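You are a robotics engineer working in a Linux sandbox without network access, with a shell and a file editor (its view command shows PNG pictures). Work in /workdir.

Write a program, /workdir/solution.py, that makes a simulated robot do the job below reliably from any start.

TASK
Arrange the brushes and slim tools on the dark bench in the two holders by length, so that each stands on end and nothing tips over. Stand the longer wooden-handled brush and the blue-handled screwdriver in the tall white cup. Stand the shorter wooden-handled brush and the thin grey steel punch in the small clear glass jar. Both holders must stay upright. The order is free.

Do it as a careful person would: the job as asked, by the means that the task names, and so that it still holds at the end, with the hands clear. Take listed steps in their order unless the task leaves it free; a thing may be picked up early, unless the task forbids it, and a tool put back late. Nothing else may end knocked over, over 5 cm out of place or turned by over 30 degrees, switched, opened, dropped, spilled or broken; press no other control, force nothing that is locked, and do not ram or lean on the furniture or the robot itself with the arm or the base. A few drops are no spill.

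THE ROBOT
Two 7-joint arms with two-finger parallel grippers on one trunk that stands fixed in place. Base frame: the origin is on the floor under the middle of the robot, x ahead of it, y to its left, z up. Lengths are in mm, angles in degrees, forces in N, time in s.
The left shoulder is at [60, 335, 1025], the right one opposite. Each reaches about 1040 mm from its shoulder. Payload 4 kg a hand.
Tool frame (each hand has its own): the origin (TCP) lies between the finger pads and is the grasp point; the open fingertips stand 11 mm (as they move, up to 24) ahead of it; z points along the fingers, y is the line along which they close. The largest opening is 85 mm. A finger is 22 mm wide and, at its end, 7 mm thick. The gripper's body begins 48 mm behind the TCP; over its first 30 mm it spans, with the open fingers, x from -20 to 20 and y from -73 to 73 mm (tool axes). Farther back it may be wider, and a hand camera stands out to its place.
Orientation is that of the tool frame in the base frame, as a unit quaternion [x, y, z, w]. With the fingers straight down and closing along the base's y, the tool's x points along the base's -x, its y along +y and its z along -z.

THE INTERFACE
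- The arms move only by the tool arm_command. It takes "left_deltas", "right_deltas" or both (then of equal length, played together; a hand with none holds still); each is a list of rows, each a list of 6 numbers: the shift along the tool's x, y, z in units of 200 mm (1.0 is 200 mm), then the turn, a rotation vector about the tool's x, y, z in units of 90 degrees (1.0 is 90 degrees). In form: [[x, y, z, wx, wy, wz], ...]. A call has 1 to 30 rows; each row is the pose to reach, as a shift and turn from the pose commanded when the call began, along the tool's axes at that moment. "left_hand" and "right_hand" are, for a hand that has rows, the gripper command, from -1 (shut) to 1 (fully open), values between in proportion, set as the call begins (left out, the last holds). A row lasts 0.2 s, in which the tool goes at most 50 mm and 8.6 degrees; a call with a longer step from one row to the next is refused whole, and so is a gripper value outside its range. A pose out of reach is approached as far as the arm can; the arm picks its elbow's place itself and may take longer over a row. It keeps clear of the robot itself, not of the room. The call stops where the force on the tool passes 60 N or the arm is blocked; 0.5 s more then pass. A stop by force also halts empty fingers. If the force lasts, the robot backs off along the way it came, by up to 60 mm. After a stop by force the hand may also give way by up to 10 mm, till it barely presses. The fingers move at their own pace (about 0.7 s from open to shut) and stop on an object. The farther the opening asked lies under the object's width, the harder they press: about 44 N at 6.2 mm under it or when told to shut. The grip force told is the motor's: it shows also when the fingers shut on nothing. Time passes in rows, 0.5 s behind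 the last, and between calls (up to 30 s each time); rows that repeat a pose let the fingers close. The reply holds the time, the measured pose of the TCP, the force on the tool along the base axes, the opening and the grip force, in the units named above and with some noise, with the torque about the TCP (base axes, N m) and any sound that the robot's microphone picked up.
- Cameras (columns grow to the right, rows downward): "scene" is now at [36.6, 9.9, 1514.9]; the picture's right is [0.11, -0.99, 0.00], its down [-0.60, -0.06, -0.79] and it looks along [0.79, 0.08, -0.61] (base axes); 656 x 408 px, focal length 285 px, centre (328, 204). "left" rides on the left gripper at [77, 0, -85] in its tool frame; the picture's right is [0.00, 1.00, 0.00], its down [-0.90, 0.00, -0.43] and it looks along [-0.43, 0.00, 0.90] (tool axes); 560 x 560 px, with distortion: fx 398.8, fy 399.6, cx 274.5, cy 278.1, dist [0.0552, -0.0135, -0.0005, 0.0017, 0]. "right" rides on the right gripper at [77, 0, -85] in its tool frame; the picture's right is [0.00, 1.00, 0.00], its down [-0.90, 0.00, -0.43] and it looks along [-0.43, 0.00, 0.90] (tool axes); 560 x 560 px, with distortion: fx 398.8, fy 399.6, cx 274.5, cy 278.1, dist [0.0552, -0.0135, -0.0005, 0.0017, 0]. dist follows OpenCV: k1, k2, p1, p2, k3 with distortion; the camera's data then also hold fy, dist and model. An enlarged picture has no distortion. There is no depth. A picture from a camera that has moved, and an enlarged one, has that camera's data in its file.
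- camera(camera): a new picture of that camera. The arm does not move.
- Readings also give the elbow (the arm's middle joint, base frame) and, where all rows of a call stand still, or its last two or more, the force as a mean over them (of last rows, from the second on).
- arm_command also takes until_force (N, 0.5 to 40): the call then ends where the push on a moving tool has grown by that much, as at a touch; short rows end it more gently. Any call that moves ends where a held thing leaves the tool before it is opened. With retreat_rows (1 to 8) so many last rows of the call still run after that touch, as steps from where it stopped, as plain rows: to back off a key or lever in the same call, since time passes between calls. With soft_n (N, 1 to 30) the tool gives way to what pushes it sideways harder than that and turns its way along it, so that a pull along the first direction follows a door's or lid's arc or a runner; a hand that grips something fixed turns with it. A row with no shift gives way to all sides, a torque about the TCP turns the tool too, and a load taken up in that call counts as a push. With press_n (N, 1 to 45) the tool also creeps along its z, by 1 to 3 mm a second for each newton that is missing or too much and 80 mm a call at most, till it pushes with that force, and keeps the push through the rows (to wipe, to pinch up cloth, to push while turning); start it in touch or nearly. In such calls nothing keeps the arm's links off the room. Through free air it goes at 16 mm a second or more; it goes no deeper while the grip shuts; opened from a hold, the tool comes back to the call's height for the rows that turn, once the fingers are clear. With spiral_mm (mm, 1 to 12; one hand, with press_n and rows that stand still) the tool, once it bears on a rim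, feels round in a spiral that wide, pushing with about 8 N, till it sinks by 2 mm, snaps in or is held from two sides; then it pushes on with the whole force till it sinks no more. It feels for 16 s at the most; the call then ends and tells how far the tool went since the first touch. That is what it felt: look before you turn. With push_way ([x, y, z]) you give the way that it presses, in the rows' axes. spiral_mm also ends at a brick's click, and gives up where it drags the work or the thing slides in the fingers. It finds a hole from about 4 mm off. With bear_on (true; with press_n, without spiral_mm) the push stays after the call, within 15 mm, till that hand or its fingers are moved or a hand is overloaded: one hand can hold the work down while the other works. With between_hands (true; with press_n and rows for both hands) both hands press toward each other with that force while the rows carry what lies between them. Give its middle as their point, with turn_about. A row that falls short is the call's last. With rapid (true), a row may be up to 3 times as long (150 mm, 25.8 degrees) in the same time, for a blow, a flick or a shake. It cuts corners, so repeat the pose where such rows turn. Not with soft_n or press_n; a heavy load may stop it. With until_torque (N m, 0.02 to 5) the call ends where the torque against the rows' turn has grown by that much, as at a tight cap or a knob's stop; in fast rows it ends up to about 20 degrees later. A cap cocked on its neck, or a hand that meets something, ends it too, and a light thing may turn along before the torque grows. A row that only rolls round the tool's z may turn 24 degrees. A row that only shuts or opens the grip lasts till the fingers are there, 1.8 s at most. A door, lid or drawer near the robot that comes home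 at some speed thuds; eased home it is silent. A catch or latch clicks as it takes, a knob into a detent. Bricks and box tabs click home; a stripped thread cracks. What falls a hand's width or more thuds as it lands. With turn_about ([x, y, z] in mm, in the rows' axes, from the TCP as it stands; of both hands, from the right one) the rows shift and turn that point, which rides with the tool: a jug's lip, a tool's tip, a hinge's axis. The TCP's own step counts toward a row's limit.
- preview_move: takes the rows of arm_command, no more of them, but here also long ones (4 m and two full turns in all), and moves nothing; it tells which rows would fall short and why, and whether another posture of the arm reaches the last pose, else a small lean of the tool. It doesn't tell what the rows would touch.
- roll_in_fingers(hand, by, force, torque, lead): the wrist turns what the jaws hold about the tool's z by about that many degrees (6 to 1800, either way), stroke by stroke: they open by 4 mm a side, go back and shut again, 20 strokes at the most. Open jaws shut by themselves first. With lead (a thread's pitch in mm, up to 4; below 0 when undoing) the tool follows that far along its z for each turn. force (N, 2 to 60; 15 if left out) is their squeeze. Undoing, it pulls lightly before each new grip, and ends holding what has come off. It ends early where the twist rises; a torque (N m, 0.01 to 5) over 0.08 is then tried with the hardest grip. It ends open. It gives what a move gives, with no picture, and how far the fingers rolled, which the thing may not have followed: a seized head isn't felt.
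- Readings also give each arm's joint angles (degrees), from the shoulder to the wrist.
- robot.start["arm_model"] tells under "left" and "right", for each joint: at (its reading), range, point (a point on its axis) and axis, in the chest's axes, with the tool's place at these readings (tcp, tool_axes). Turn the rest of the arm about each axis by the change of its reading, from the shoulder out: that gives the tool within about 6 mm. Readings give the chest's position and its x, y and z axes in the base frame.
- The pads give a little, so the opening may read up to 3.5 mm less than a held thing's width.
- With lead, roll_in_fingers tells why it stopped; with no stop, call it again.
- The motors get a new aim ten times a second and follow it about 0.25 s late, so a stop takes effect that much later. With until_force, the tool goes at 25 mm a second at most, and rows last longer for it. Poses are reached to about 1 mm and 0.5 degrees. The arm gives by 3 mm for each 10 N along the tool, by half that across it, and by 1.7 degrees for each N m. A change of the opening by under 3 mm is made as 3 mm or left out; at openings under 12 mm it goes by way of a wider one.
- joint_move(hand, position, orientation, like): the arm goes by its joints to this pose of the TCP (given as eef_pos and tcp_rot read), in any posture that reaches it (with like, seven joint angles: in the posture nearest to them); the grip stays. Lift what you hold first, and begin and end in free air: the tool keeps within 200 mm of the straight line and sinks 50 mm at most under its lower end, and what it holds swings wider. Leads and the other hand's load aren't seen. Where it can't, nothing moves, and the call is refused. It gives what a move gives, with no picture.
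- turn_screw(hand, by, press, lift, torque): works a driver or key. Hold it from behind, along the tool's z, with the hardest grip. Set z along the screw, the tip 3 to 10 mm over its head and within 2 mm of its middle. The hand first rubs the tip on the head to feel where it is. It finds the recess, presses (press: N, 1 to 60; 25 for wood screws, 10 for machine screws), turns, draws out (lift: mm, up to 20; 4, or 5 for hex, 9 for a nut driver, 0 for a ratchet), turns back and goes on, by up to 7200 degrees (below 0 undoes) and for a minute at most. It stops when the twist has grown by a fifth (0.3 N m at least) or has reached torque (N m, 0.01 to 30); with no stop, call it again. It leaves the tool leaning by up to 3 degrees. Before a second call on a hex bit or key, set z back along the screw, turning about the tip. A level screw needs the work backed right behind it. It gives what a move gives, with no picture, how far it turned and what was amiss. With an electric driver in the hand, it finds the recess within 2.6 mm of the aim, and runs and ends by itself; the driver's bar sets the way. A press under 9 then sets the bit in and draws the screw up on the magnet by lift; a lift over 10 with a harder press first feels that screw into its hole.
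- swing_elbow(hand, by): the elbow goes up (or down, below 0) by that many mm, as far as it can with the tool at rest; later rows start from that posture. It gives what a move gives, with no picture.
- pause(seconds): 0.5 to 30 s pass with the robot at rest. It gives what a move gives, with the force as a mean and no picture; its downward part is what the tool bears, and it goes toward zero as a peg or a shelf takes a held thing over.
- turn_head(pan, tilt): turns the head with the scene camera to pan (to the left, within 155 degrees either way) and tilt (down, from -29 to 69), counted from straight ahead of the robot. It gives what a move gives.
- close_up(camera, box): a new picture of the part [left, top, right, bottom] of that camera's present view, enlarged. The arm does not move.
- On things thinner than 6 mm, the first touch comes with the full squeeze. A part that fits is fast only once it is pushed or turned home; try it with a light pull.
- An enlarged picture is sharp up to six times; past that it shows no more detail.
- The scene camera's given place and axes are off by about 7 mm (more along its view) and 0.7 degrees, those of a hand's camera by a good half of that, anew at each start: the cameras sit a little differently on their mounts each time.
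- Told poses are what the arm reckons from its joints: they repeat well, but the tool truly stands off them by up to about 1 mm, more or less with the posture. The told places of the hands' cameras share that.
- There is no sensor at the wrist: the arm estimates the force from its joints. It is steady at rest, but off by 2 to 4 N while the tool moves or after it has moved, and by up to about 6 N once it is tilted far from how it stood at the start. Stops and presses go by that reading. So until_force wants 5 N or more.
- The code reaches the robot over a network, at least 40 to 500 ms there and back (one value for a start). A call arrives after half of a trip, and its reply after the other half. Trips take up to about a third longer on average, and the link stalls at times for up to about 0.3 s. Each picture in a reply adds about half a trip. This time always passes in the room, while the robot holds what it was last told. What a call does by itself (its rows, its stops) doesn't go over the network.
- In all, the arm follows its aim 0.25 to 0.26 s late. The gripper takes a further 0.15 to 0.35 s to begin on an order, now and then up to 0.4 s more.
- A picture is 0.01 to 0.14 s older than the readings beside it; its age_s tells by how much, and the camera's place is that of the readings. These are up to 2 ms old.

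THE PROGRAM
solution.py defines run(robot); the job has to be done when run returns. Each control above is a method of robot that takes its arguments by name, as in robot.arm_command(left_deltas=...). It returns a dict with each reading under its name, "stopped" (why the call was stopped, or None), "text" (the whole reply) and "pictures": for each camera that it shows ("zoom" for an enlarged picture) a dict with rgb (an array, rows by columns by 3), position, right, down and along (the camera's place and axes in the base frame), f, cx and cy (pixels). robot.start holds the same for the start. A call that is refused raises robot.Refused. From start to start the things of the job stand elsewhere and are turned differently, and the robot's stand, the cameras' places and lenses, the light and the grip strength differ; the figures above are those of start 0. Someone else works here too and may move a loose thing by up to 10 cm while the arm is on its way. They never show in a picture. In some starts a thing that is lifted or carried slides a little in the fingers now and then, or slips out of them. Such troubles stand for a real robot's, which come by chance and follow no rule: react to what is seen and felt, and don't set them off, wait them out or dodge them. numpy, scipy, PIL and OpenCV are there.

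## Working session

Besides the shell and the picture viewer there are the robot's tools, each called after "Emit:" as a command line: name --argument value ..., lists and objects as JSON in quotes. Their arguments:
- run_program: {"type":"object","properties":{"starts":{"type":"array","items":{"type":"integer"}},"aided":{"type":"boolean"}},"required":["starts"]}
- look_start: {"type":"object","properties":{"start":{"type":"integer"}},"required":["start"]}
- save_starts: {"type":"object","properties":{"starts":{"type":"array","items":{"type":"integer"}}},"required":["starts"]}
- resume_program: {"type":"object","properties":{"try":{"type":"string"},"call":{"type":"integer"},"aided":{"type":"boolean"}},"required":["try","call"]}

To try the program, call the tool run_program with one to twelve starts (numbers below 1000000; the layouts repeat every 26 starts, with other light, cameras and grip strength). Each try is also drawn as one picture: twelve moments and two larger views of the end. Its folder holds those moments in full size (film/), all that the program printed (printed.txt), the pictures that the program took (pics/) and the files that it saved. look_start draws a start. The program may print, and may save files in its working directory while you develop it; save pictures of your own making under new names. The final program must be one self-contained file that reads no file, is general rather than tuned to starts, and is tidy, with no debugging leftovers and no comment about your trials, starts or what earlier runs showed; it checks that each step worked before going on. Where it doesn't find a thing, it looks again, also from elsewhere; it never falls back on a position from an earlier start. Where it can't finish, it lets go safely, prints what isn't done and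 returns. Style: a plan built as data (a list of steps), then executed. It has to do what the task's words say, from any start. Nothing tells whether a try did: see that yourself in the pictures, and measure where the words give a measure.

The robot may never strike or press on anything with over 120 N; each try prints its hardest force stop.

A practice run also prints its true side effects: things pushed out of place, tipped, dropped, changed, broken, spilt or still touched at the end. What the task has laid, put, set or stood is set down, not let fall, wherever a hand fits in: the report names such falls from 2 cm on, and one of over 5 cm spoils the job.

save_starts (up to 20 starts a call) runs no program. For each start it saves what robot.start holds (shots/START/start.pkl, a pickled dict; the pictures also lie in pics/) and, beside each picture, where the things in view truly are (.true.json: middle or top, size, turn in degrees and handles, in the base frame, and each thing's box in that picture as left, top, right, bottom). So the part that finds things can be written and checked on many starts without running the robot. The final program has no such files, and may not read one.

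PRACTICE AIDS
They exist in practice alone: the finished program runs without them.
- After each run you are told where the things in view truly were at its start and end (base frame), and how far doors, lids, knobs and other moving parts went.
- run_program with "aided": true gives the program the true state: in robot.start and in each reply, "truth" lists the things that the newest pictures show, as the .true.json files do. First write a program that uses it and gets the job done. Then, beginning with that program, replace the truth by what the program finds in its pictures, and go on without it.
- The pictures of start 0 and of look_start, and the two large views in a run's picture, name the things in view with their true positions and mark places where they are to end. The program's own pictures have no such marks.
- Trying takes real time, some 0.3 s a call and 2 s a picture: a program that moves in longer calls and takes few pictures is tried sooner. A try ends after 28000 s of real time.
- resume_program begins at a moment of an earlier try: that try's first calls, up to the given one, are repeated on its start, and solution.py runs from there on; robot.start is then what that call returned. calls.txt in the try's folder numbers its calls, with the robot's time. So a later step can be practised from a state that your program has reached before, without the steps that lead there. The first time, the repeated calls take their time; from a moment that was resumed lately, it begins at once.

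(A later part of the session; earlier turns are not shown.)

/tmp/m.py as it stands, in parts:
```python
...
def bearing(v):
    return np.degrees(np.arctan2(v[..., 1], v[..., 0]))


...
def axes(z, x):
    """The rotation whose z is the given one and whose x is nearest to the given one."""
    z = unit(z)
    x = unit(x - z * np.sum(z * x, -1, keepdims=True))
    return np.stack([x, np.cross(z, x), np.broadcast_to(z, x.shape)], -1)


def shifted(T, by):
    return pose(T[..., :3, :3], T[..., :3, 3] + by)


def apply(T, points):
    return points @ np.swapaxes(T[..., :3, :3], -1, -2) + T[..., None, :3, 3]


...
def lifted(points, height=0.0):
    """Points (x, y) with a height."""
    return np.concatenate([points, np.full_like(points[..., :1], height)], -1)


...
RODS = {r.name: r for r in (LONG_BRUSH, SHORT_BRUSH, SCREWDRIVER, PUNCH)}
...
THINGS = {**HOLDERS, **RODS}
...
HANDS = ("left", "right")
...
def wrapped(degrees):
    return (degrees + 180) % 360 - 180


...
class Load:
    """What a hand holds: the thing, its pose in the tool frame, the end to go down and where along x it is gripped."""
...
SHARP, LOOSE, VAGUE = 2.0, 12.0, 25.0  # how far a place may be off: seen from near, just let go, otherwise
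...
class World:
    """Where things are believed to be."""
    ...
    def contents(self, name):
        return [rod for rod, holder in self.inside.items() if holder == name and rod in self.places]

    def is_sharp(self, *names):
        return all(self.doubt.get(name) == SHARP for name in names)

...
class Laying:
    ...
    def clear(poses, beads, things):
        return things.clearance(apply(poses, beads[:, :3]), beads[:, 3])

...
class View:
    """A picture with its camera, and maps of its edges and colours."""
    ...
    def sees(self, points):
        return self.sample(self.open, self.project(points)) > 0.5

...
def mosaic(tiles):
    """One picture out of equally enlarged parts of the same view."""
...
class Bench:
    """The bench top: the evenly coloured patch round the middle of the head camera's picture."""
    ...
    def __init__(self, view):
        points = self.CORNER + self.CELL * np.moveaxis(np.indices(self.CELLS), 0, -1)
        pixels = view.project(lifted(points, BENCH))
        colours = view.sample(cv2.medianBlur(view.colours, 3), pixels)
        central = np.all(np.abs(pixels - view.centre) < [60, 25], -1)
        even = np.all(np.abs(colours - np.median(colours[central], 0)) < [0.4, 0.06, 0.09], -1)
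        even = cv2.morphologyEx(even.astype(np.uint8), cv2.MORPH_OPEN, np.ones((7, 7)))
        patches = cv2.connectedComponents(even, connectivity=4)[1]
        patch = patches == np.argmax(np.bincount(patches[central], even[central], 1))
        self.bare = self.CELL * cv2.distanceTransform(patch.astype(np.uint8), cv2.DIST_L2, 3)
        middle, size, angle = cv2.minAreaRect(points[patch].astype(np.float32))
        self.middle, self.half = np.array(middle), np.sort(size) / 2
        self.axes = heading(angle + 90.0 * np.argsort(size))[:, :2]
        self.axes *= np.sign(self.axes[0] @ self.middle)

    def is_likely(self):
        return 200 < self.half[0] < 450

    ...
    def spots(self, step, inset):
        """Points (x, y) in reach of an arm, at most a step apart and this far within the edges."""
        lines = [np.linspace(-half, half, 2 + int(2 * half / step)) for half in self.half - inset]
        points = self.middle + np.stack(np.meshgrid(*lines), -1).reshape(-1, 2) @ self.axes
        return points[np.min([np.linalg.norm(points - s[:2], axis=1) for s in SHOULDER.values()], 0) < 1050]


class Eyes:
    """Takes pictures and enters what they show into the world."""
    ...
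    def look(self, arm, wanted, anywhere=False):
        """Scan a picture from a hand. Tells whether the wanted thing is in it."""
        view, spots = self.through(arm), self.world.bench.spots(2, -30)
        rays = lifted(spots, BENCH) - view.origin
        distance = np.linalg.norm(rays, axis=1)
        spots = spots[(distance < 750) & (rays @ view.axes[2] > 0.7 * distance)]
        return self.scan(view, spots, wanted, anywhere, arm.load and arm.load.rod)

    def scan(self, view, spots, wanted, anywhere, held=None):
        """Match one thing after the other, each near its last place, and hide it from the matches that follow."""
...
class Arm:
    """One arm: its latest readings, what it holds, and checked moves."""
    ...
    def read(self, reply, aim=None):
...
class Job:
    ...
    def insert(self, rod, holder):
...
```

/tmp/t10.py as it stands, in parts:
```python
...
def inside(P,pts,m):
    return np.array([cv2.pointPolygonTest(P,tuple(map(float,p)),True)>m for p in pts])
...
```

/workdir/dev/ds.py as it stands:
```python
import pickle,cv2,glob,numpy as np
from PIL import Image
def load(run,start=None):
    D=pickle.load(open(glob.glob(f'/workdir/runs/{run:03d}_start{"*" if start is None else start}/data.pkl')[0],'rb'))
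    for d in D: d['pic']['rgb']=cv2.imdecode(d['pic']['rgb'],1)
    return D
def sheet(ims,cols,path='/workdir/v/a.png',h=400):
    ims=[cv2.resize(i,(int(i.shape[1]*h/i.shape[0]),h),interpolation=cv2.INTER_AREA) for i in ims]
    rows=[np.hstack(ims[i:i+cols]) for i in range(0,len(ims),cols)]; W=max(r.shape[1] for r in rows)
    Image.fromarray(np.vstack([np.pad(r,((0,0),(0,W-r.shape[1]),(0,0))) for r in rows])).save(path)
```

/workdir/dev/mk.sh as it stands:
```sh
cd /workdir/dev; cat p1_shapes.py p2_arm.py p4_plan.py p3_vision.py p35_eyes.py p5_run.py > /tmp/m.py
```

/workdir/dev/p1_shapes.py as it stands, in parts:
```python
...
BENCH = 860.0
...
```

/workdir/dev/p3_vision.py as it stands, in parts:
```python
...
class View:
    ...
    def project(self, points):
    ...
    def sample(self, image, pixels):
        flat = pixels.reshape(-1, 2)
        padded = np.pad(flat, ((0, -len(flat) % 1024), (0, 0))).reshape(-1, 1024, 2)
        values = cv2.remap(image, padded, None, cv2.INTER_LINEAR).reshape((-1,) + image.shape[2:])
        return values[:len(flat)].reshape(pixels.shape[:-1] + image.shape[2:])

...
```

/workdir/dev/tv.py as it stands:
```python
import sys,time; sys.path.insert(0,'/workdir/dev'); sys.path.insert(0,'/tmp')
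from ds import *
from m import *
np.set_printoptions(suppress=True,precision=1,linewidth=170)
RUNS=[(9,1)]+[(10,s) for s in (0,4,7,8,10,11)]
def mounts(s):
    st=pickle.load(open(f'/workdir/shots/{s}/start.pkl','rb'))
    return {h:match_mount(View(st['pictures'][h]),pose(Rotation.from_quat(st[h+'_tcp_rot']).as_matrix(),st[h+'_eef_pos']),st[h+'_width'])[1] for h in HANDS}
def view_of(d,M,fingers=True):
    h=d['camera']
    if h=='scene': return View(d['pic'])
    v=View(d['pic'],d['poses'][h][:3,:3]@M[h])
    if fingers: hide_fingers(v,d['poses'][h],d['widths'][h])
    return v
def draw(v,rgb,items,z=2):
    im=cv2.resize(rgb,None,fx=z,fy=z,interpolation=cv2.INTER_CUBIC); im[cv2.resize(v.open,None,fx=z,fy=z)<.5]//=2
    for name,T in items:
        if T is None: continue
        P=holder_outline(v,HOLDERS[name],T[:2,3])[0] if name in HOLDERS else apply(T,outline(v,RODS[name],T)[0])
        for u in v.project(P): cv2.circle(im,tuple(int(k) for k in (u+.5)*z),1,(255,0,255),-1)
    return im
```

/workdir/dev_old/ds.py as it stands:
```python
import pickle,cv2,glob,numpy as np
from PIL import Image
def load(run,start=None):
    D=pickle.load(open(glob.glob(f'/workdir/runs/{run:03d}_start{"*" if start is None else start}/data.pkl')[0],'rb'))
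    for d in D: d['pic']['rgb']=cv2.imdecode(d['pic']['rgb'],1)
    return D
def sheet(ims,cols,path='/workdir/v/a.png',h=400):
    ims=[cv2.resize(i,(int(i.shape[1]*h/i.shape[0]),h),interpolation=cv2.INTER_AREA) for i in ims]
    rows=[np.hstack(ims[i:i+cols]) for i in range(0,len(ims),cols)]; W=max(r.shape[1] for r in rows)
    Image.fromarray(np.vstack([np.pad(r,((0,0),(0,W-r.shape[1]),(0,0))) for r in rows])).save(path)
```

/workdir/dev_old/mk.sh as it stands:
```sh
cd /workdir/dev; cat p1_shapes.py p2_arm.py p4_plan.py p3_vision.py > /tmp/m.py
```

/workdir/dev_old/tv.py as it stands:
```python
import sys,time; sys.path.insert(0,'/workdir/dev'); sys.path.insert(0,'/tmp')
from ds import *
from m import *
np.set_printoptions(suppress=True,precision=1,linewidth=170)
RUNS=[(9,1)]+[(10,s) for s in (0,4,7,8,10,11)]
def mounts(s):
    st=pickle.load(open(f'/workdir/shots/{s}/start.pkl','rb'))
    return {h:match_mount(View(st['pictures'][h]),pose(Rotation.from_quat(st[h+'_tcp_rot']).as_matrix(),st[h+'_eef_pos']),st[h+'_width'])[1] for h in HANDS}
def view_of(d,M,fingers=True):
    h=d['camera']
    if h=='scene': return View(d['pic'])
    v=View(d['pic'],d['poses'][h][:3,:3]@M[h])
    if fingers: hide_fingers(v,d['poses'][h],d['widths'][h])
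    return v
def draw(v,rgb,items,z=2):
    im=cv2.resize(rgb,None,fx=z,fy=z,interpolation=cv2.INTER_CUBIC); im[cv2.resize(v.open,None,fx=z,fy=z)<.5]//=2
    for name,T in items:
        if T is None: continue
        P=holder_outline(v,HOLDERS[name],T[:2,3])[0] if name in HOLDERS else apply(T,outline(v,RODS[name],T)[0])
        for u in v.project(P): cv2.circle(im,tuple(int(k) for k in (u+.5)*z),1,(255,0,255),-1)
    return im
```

```bash
cd /workdir
cat > /tmp/s1.py <<'E'
import sys; sys.path.insert(0,'/workdir/dev')
from tv import *
import m
LOG=[]
def wrap(f):
    def g(view,thing,*a):
        t0=time.time(); q,T=f(view,thing,*a); LOG.append((thing.name,q,T,time.time()-t0)); return q,T
    return g
m.match_holder=wrap(m.match_holder); m.match_lying=wrap(m.match_lying)
for run,s in RUNS:
    D=load(run,s); w=World(); w.bench=Bench(View(D[0]['pic'])); b=w.bench
    print(s,b.middle,b.half,b.axes.round(2).tolist(),len(b.spots(320,130)),b.is_likely())
    e=Eyes.__new__(Eyes); e.world=w; LOG.clear()
    e.scan(View(mosaic([d['pic'] for d in D[1:3]])),b.spots(4,0),None,True)
    for n,q,T,dt in LOG:
        t=D[0]['truth'].get(n) or D[3]['truth'][n]
        print(f"   {n:12s} q{q:.2f}",n in w.places,T[:2,3]-t['centre'][:2],'yaw %.0f'%wrapped(bearing(T[:3,0])-t['yaw']) if n in RODS else '','t%.1f'%dt)
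E
python /tmp/s1.py
```

```text
1 [ 764. -344.] [300. 856.] [[1.0, -0.0], [-0.0, -1.0]] 17 True
   cup          q0.57 True [-3.3  6.9]  t1.8
   jar          q0.40 True [-5.9  7.7]  t1.7
   long brush   q0.62 True [-6.3  6.4] yaw 1 t0.6
   short brush  q0.70 True [-8.2  7.1] yaw 1 t0.5
   screwdriver  q0.68 True [-7.   6.2] yaw 0 t0.7
   punch        q0.50 True [-8.1 10.2] yaw 0 t0.5
0 [ 791.9 -300.3] [308.2 845.3] [[1.0, 0.01], [-0.01, 1.0]] 17 True
   cup          q0.48 True [14.3 -4.2]  t1.8
   jar          q0.37 True [16.7 -2.7]  t1.6
   long brush   q0.57 True [18.8 -3. ] yaw -1 t0.5
   short brush  q0.44 True [224.5 368. ] yaw -27 t0.4
   screwdriver  q0.66 True [16.  -4.9] yaw 0 t0.6
   punch        q0.58 True [14.9 -6.4] yaw -0 t0.5
4 [ 760. -152.] [288. 648.] [[1.0, -0.0], [-0.0, -1.0]] 10 True
   cup          q0.48 True [-6. -5.]  t1.2
   jar          q0.34 True [-3.6 -4.7]  t1.9
   long brush   q0.56 True [-3.5 -3.4] yaw 0 t0.7
   short brush  q0.53 True [-3.9 -5.8] yaw -0 t0.6
   screwdriver  q0.68 True [-3.1 -3.7] yaw 0 t0.6
   punch        q0.59 True [-7.2 -7.6] yaw 1 t0.5
7 [910. 142.] [ 319.6 1001.3] [[0.71, 0.71], [-0.71, 0.71]] 13 True
   cup          q0.47 True [18.5 15.6]  t1.3
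   jar          q0.33 True [7.  7.8]  t1.2
   long brush   q0.68 True [19.9 12.3] yaw 0 t0.5
   short brush  q0.71 True [9.9 5.9] yaw 1 t0.5
   screwdriver  q0.65 True [11.1  9.3] yaw 1 t0.7
   punch        q0.36 True [3.4 8.4] yaw 2 t0.4
8 [ 764.5 -332.1] [312.4 869.7] [[1.0, 0.01], [-0.01, 1.0]] 17 True
   cup          q0.49 True [  0.1 -14.4]  t1.4
   jar          q0.28 True [  2.  -15.2]  t1.4
   long brush   q0.63 True [  0.3 -18.6] yaw -0 t0.5
   short brush  q0.65 True [ -2.3 -12.8] yaw -0 t0.5
   screwdriver  q0.65 True [ -3.  -17.8] yaw 0 t0.9
   punch        q0.58 True [ -1.4 -11.8] yaw 1 t0.5
10 [ 759.1 -191.6] [294.  666.2] [[1.0, 0.01], [-0.01, 1.0]] 15 True
   cup          q0.45 True [ -3.  -13.4]  t1.4
   jar          q0.27 True [-17.3 -15.6]  t1.1
   long brush   q0.63 True [ -0.6 -17.2] yaw 1 t0.6
   short brush  q0.58 True [ -7.8 -16.8] yaw 1 t0.4
   screwdriver  q0.62 True [ -8.3 -15.9] yaw 1 t0.6
   punch        q0.47 True [-12.1 -20.8] yaw -1 t0.5
11 [ 756.7 -303.2] [311.1 812.5] [[1.0, -0.02], [-0.02, -1.0]] 17 True
   cup          q0.51 True [-8.4 -0.8]  t1.5
   jar          q0.37 True [-6.   0.8]  t1.3
   long brush   q0.53 True [-10.9   0.4] yaw -1 t0.7
   short brush  q0.63 True [-7.2  2. ] yaw -1 t0.5
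   screwdriver  q0.71 True [-8.5  0.7] yaw -0 t0.6
   punch        q0.57 True [-4.6  0.8] yaw 1 t0.5
```

```bash
cd /workdir && cat > /tmp/s2.py <<'E'
import sys; sys.path.insert(0,'/workdir/dev')
from tv import *
import m
from types import SimpleNamespace as NS
LOG=[]
def wrap(f):
    def g(view,thing,*a):
        t0=time.time(); q,T=f(view,thing,*a); LOG.append((thing.name,q,T,time.time()-t0,None if T is None else view.sees(apply(T,thing.corners)).mean(), None if T is None else np.linalg.norm(T[:3,3]-view.origin))); return q,T
    return g
m.match_holder=wrap(m.match_holder); m.match_lying=wrap(m.match_lying)
rng=np.random.default_rng(0)
for run,s in RUNS[int(sys.argv[1])::2]:
    D=load(run,s); b=Bench(View(D[0]['pic'])); st=pickle.load(open(f'/workdir/shots/{s}/start.pkl','rb'))
    rb=NS(start=st); arms={h:Arm(rb,h,None) for h in HANDS}; e=Eyes(rb,None,arms.values()); known={}
    for i,d in enumerate(D):
        known.update(d['truth'])
        if d['kind'] not in ('holder','lying'): continue
        w=World(bench=b,inside=dict(d['inside'])); e.world=w; LOG.clear(); h=d['camera']; a=arms[h]; a.width=d['widths'][h]; a.load=None
        if d.get('load'): n,g,f=d['load']; a.load=Load(RODS[n],g,f,0)
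        unknown=len(sys.argv)>2
        for n,T in d['places'].items():
            if unknown and n not in w.inside and n not in w.inside.values(): continue
            w.places[n]=T if n in w.inside or n in w.inside.values() else shifted(T,lifted(rng.normal(0,8,2))); w.doubt[n]=LOOSE if n in w.inside else VAGUE
        e.picture=lambda c:d['pic']; t0=time.time()
        ok=e.look(a,THINGS[d['name']]); row=[]
        for n,q,T,dt,vis,dist in LOG:
            if T is None: continue
            err=np.linalg.norm(T[:2,3]-known[n]['centre'][:2]) if n in known else -1
            flip=n in RODS and abs(wrapped(bearing(T[:3,0])-known[n]['yaw']))>20
            upd=w.places.get(n) is T
            if upd or q>.25: row.append(f"{'*' if n==d['name'] else ''}{n[:5]} q{q:.2f} e{err:.0f}{'F' if flip else ''} v{vis:.1f} d{dist:.0f}{' U' if upd else ''}{'!!!' if upd and (err>8 or flip) else ''}")
        print(s,i,'L' if a.load else ' ','ok' if ok else 'FAIL',[n[:5] for n in w.contents(d['name']) if not w.is_sharp(n)] or '','t%.1f'%(time.time()-t0),' | '.join(row),flush=True)
E
export OMP_NUM_THREADS=1 OPENBLAS_NUM_THREADS=1; (python /tmp/s2.py 0 > /tmp/o0 2>&1 &  python /tmp/s2.py 1 > /tmp/o1 2>&1; wait); cat /tmp/o0 /tmp/o1
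```

```text
Traceback (most recent call last):
  File "/tmp/s2.py", line 25, in <module>
    ok=e.look(a,THINGS[d['name']]); row=[]
  File "/tmp/m.py", line 1140, in look
    return self.scan(view, spots, wanted, anywhere, arm.load and arm.load.rod)
           ~~~~~~~~~^^^^^^^^^^^^^^^^^^^^^^^^^^^^^^^^^^^^^^^^^^^^^^^^^^^^^^^^^^
  File "/tmp/m.py", line 1155, in scan
    (quality, T), needed = match_lying(view, thing, area, pointing), 0.42
                           ~~~~~~~~~~~^^^^^^^^^^^^^^^^^^^^^^^^^^^^^
  File "/tmp/s2.py", line 8, in g
    t0=time.time(); q,T=f(view,thing,*a); LOG.append((thing.name,q,T,time.time()-t0,None if T is None else view.sees(apply(T,thing.corners)).mean(), None if T is None else np.linalg.norm(T[:3,3]-view.origin))); return q,T
                        ~^^^^^^^^^^^^^^^
  File "/tmp/m.py", line 918, in match_lying
    points = points[view.sees(points)]
                    ~~~~~~~~~^^^^^^^^
  File "/tmp/m.py", line 802, in sees
    return self.sample(self.open, self.project(points)) > 0.5
           ~~~~~~~~~~~^^^^^^^^^^^^^^^^^^^^^^^^^^^^^^^^^
  File "/tmp/m.py", line 798, in sample
    values = cv2.remap(image, padded, None, cv2.INTER_LINEAR).reshape((-1,) + image.shape[2:])
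             ~~~~~~~~~^^^^^^^^^^^^^^^^^^^^^^^^^^^^^^^^^^^^^^^
cv2.error: OpenCV(4.12.0) /io/opencv/modules/imgproc/src/imgwarp.cpp:1703: error: (-215:Assertion failed) !_map1.empty() in function 'remap'

Traceback (most recent call last):
  File "/tmp/s2.py", line 25, in <module>
    ok=e.look(a,THINGS[d['name']]); row=[]
  File "/tmp/m.py", line 1140, in look
    return self.scan(view, spots, wanted, anywhere, arm.load and arm.load.rod)
           ~~~~~~~~~^^^^^^^^^^^^^^^^^^^^^^^^^^^^^^^^^^^^^^^^^^^^^^^^^^^^^^^^^^
  File "/tmp/m.py", line 1155, in scan
    (quality, T), needed = match_lying(view, thing, area, pointing), 0.42
                           ~~~~~~~~~~~^^^^^^^^^^^^^^^^^^^^^^^^^^^^^
  File "/tmp/s2.py", line 8, in g
    t0=time.time(); q,T=f(view,thing,*a); LOG.append((thing.name,q,T,time.time()-t0,None if T is None else view.sees(apply(T,thing.corners)).mean(), None if T is None else np.linalg.norm(T[:3,3]-view.origin))); return q,T
                        ~^^^^^^^^^^^^^^^
  File "/tmp/m.py", line 918, in match_lying
    points = points[view.sees(points)]
                    ~~~~~~~~~^^^^^^^^
  File "/tmp/m.py", line 802, in sees
    return self.sample(self.open, self.project(points)) > 0.5
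           ~~~~~~~~~~~^^^^^^^^^^^^^^^^^^^^^^^^^^^^^^^^^
  File "/tmp/m.py", line 798, in sample
    values = cv2.remap(image, padded, None, cv2.INTER_LINEAR).reshape((-1,) + image.shape[2:])
             ~~~~~~~~~^^^^^^^^^^^^^^^^^^^^^^^^^^^^^^^^^^^^^^^
cv2.error: OpenCV(4.12.0) /io/opencv/modules/imgproc/src/imgwarp.cpp:1703: error: (-215:Assertion failed) !_map1.empty() in function 'remap'
```

```bash
cd /workdir && python - <<'E'
s=open('dev/p3_vision.py').read()
s=s.replace("((0, -len(flat) % 1024), (0, 0))","((0, 1024 - len(flat) % 1024), (0, 0))")
open('dev/p3_vision.py','w').write(s)
E
sh dev/mk.sh; cat > /tmp/s3.py <<'E'
import sys; sys.path.insert(0,'/workdir/dev')
from tv import *
ims=[]
pics=[load(run,s)[0]['pic'] for run,s in RUNS]+[pickle.load(open(f'/workdir/shots/{s}/start.pkl','rb'))['pictures']['scene'] for s in (2,3,5,6,9,12,7)]
for p in pics:
    v=View(p); b=Bench(v)
    points = b.CORNER + b.CELL * np.moveaxis(np.indices(b.CELLS), 0, -1)
    im=v.sample(p['rgb'],v.project(lifted(points,BENCH))).copy()
    im[b.bare>0]=im[b.bare>0]//2+np.array([0,70,0],np.uint8)
    C=b.middle+np.array([[1,1],[1,-1],[-1,-1],[-1,1]])*b.half@b.axes
    im=cv2.resize(im,None,fx=1.6,fy=1.6); cv2.polylines(im,[((C-b.CORNER)/b.CELL*1.6)[:,::-1].astype(np.int32)],True,(255,0,255),1)
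    ims.append(im[::-1,::-1].copy()); print(b.half)
sheet(ims,4,'/workdir/v/a.png',320)
E
python /tmp/s3.py
```

```text
[300. 856.]
[308.2 845.3]
[288. 648.]
[ 319.6 1001.3]
[312.4 869.7]
[294.  666.2]
[311.1 812.5]
[306.9 308.7]
[296. 612.]
[289.3 827.6]
[304. 820.]
[308. 868.]
[300. 780.]
[316.8 998.4]
```

View /workdir/v/a.png

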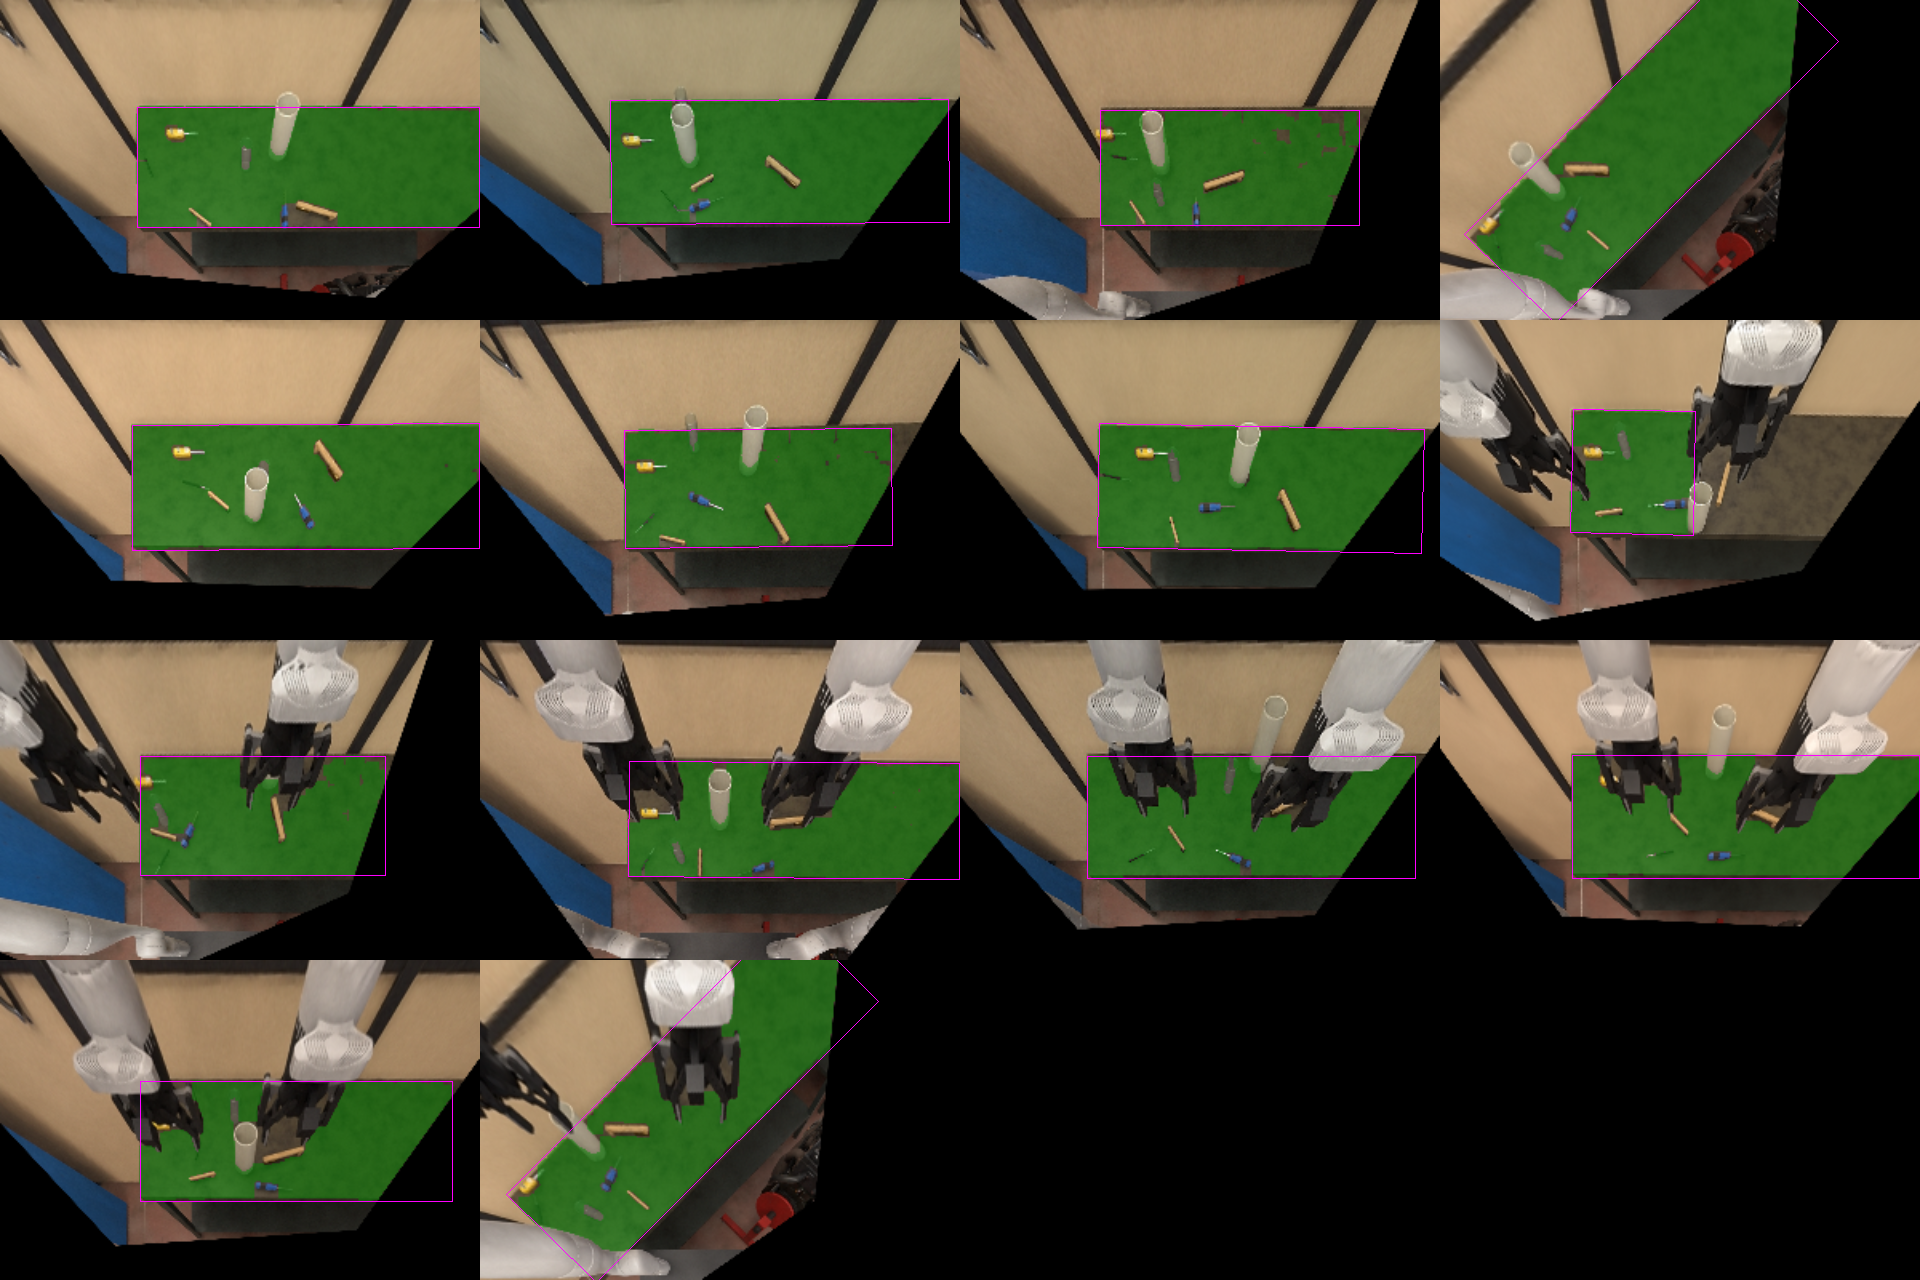

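```bash
cd /workdir && python - <<'E'
s=open('dev/p35_eyes.py').read()
old=s[s.index("        patches = cv2.connectedComponents(even"):s.index("        self.bare =")]
s=s.replace(old,'''        patches = cv2.connectedComponents(cv2.dilate(even, np.ones((17, 17))))[1]
        patch = (even > 0) & (patches == np.argmax(np.bincount(patches[central], even[central], 1)))
''')
open('dev/p35_eyes.py','w').write(s)
E
sh dev/mk.sh; python /tmp/s3.py | tr '\n' ' '; cat > /tmp/s4.py <<'E'
import sys; sys.path.insert(0,'/workdir/dev')
from tv import *
import m
D=load(10,0); w=World(); w.bench=b=Bench(View(D[0]['pic']))
f=m.distinct
def g(guesses,scores,spread,count):
    r=f(guesses,scores,spread,count)
    if guesses.shape[1]==4: print('guesses',[(x.round().tolist(),round(float(scores[np.all(guesses==x,1)][0]),2)) for x in f(guesses,scores,spread,8)],count)
    return r
m.distinct=g
e=Eyes.__new__(Eyes); e.world=w; pic=mosaic([d['pic'] for d in D[1:3]]); v=View(pic)
e.scan(v,b.spots(4,0),None,True)
print({n:(t['centre'],t['yaw']) for n,t in D[0]['truth'].items()})
Image.fromarray(draw(v,pic['rgb'],list(w.places.items()),1)).save('/workdir/v/b.png')
E
python /tmp/s4.py
```

```text
[300. 856.] [308.2 845.3] [288. 648.] [ 319.6 1001.3] [312.4 869.7] [294.  666.2] [311.1 812.5] [308.7 816.3] [296. 612.] [289.3 827.6] [304. 820.] [308. 868.] [300. 780.] [316.8 998.4] guesses [([712.0, -310.0, 60.0, 0.0], 0.92), ([708.0, -302.0, 50.0, 0.0], 0.89), ([711.0, -305.0, 40.0, 0.0], 0.88), ([720.0, -310.0, 50.0, 0.0], 0.87), ([724.0, -306.0, 60.0, 0.0], 0.83), ([861.0, 462.0, 80.0, 0.0], 0.83), ([872.0, 466.0, 70.0, 0.0], 0.81), ([711.0, -317.0, 40.0, 0.0], 0.81)] 3.0
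guesses [([861.0, 442.0, 85.0, 0.0], 0.96), ([858.0, 445.0, 95.0, 0.0], 0.95), ([864.0, 442.0, 75.0, 0.0], 0.93), ([854.0, 442.0, 105.0, 0.0], 0.91), ([666.0, 85.0, 115.0, 0.0], 0.91), ([667.0, 81.0, 125.0, 0.0], 0.87), ([858.0, 433.0, 95.0, 0.0], 0.87), ([861.0, 430.0, 80.0, 0.0], 0.86)] 3.0
guesses [([565.0, 89.0, 90.0, 0.0], 0.75), ([552.0, 84.0, 130.0, 0.0], 0.74), ([569.0, 85.0, 80.0, 0.0], 0.73), ([549.0, 82.0, 140.0, 0.0], 0.72), ([551.0, 82.0, 120.0, 0.0], 0.72), ([569.0, 89.0, 100.0, 0.0], 0.72), ([568.0, 88.0, 70.0, 0.0], 0.7), ([551.0, 75.0, 150.0, 0.0], 0.69)] 17.0
guesses [([619.0, 272.0, 45.0, 0.0], 0.91), ([619.0, 263.0, 30.0, 0.0], 0.9), ([631.0, 271.0, 30.0, 0.0], 0.86), ([608.0, 264.0, 45.0, 0.0], 0.82), ([631.0, 280.0, 45.0, 0.0], 0.82), ([659.0, 85.0, 115.0, 0.0], 0.8), ([640.0, 111.0, 125.0, 0.0], 0.75), ([667.0, 73.0, 115.0, 0.0], 0.74)] 17.0
{'short brush': ([651.0, 88.0, 872.0], -61.0), 'jar': ([962.0, 172.0, 905.0], 141.0), 'punch': ([569.0, 246.0, 865.0], -142.0), 'long brush': ([697.0, -305.0, 875.0], -129.0), 'cup': ([780.0, 150.0, 935.0], 145.0), 'screwdriver': ([552.0, 65.0, 872.0], -70.0)}
```

View /workdir/v/b.png

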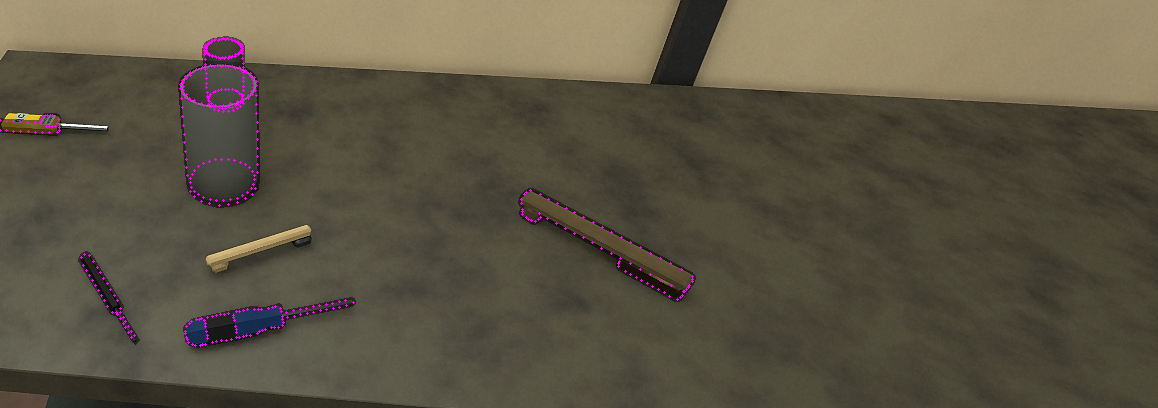

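```bash
cd /workdir && cat > /tmp/s5.py <<'E'
import sys; sys.path.insert(0,'/workdir/dev')
from tv import *
for run,s in RUNS:
    D=load(run,s); pic=mosaic([d['pic'] for d in D[1:3]]); v=View(pic); wm=v.colours[...,1]+v.colours[...,2]; yl=v.colours[...,2]
    t=D[0]['truth']['long brush']; u=v.project(np.array(t['centre'])+[0,0,14.]).astype(int)
    print(s,'median',np.median(v.colours,(0,1)).round(2).tolist(),'wood',v.colours[u[1],u[0]].round(2).tolist(),'max yellow',np.percentile(yl,[99,99.9,99.99]).round(2).tolist())
    for d in D:
        if d['kind']=='lying' and 'brush' in d['name']:
            v=View(d['pic']); yl=v.colours[...,2]; u=v.project(np.array(d['truth'][d['name']]['centre'])+[0,0,12.]).astype(int).clip(0,559)
            print('     ',d['name'][:5],'med %.2f wood %.2f max %.2f'%(np.median(yl),yl[u[1],u[0]],np.percentile(yl,99.9)),end=' ')
    print()
E
python /tmp/s5.py | sed 's/000000[0-9]*//g; s/999999[0-9]*//g'
```

```text
1 median [4.519999980926514, 0.11, 0.21] wood [4.889999866485596, 0.18, 0.37] max yellow [0.39, 1.17, 2.02]
      short med 0.14 wood 0.37 max 0.41       short med 0.14 wood 0.40 max 0.44       long  med 0.15 wood 0.38 max 0.45       long  med 0.15 wood 0.38 max 0.46 
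0 median [4.4, 0.05, 0.20] wood [4.800000190734863, 0.15, 0.4] max yellow [0.38, 1.26, 2.05]
      short med 0.16 wood 0.38 max 0.43       short med 0.16 wood 0.39 max 0.46       long  med 0.19 wood 0.42 max 0.47       long  med 0.19 wood 0.42 max 0.50 
4 median [4.389999866485596, 0.14, 0.25] wood [5.059999942779541, 0.23, 0.38999998569488525] max yellow [0.4, 1.11, 1.94]
      short med 0.13 wood 0.42 max 0.40       short med 0.13 wood 0.43 max 0.43 
7 median [4.489999771118164, 0.11, 0.21] wood [4.619999885559082, 0.23, 0.38999998569488525] max yellow [0.34, 1.18, 1.95]
      short med 0.14 wood 0.20 max 0.41       short med 0.14 wood 0.25 max 0.43       long  med 0.17 wood 0.38 max 0.45       long  med 0.16 wood 0.39 max 0.47       long  med 0.18 wood 0.40 max 0.44       long  med 0.18 wood 0.40 max 0.45 
8 median [4.559999942779541, 0.14, 0.23] wood [4.96999979019165, 0.25, 0.46] max yellow [0.4, 1.18, 2.12]
      short med 0.18 wood 0.39 max 0.47       short med 0.18 wood 0.40 max 0.51       long  med 0.21 wood 0.43 max 0.48       long  med 0.21 wood 0.43 max 0.51 
10 median [4.480000019073486, 0.10, 0.21] wood [4.800000190734863, 0.23, 0.46] max yellow [0.42, 1.4, 2.14]
      short med 0.14 wood 0.40 max 0.42       short med 0.14 wood 0.40 max 0.45       long  med 0.15 wood 0.38 max 0.43       long  med 0.15 wood 0.38 max 0.44 
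11 median [4.460000038146973, 0.09, 0.23] wood [5.119999885559082, 0.18, 0.41999998688697815] max yellow [0.43, 1.49, 2.13]
      short med 0.18 wood 0.41 max 0.44       short med 0.18 wood 0.41 max 0.46 
```

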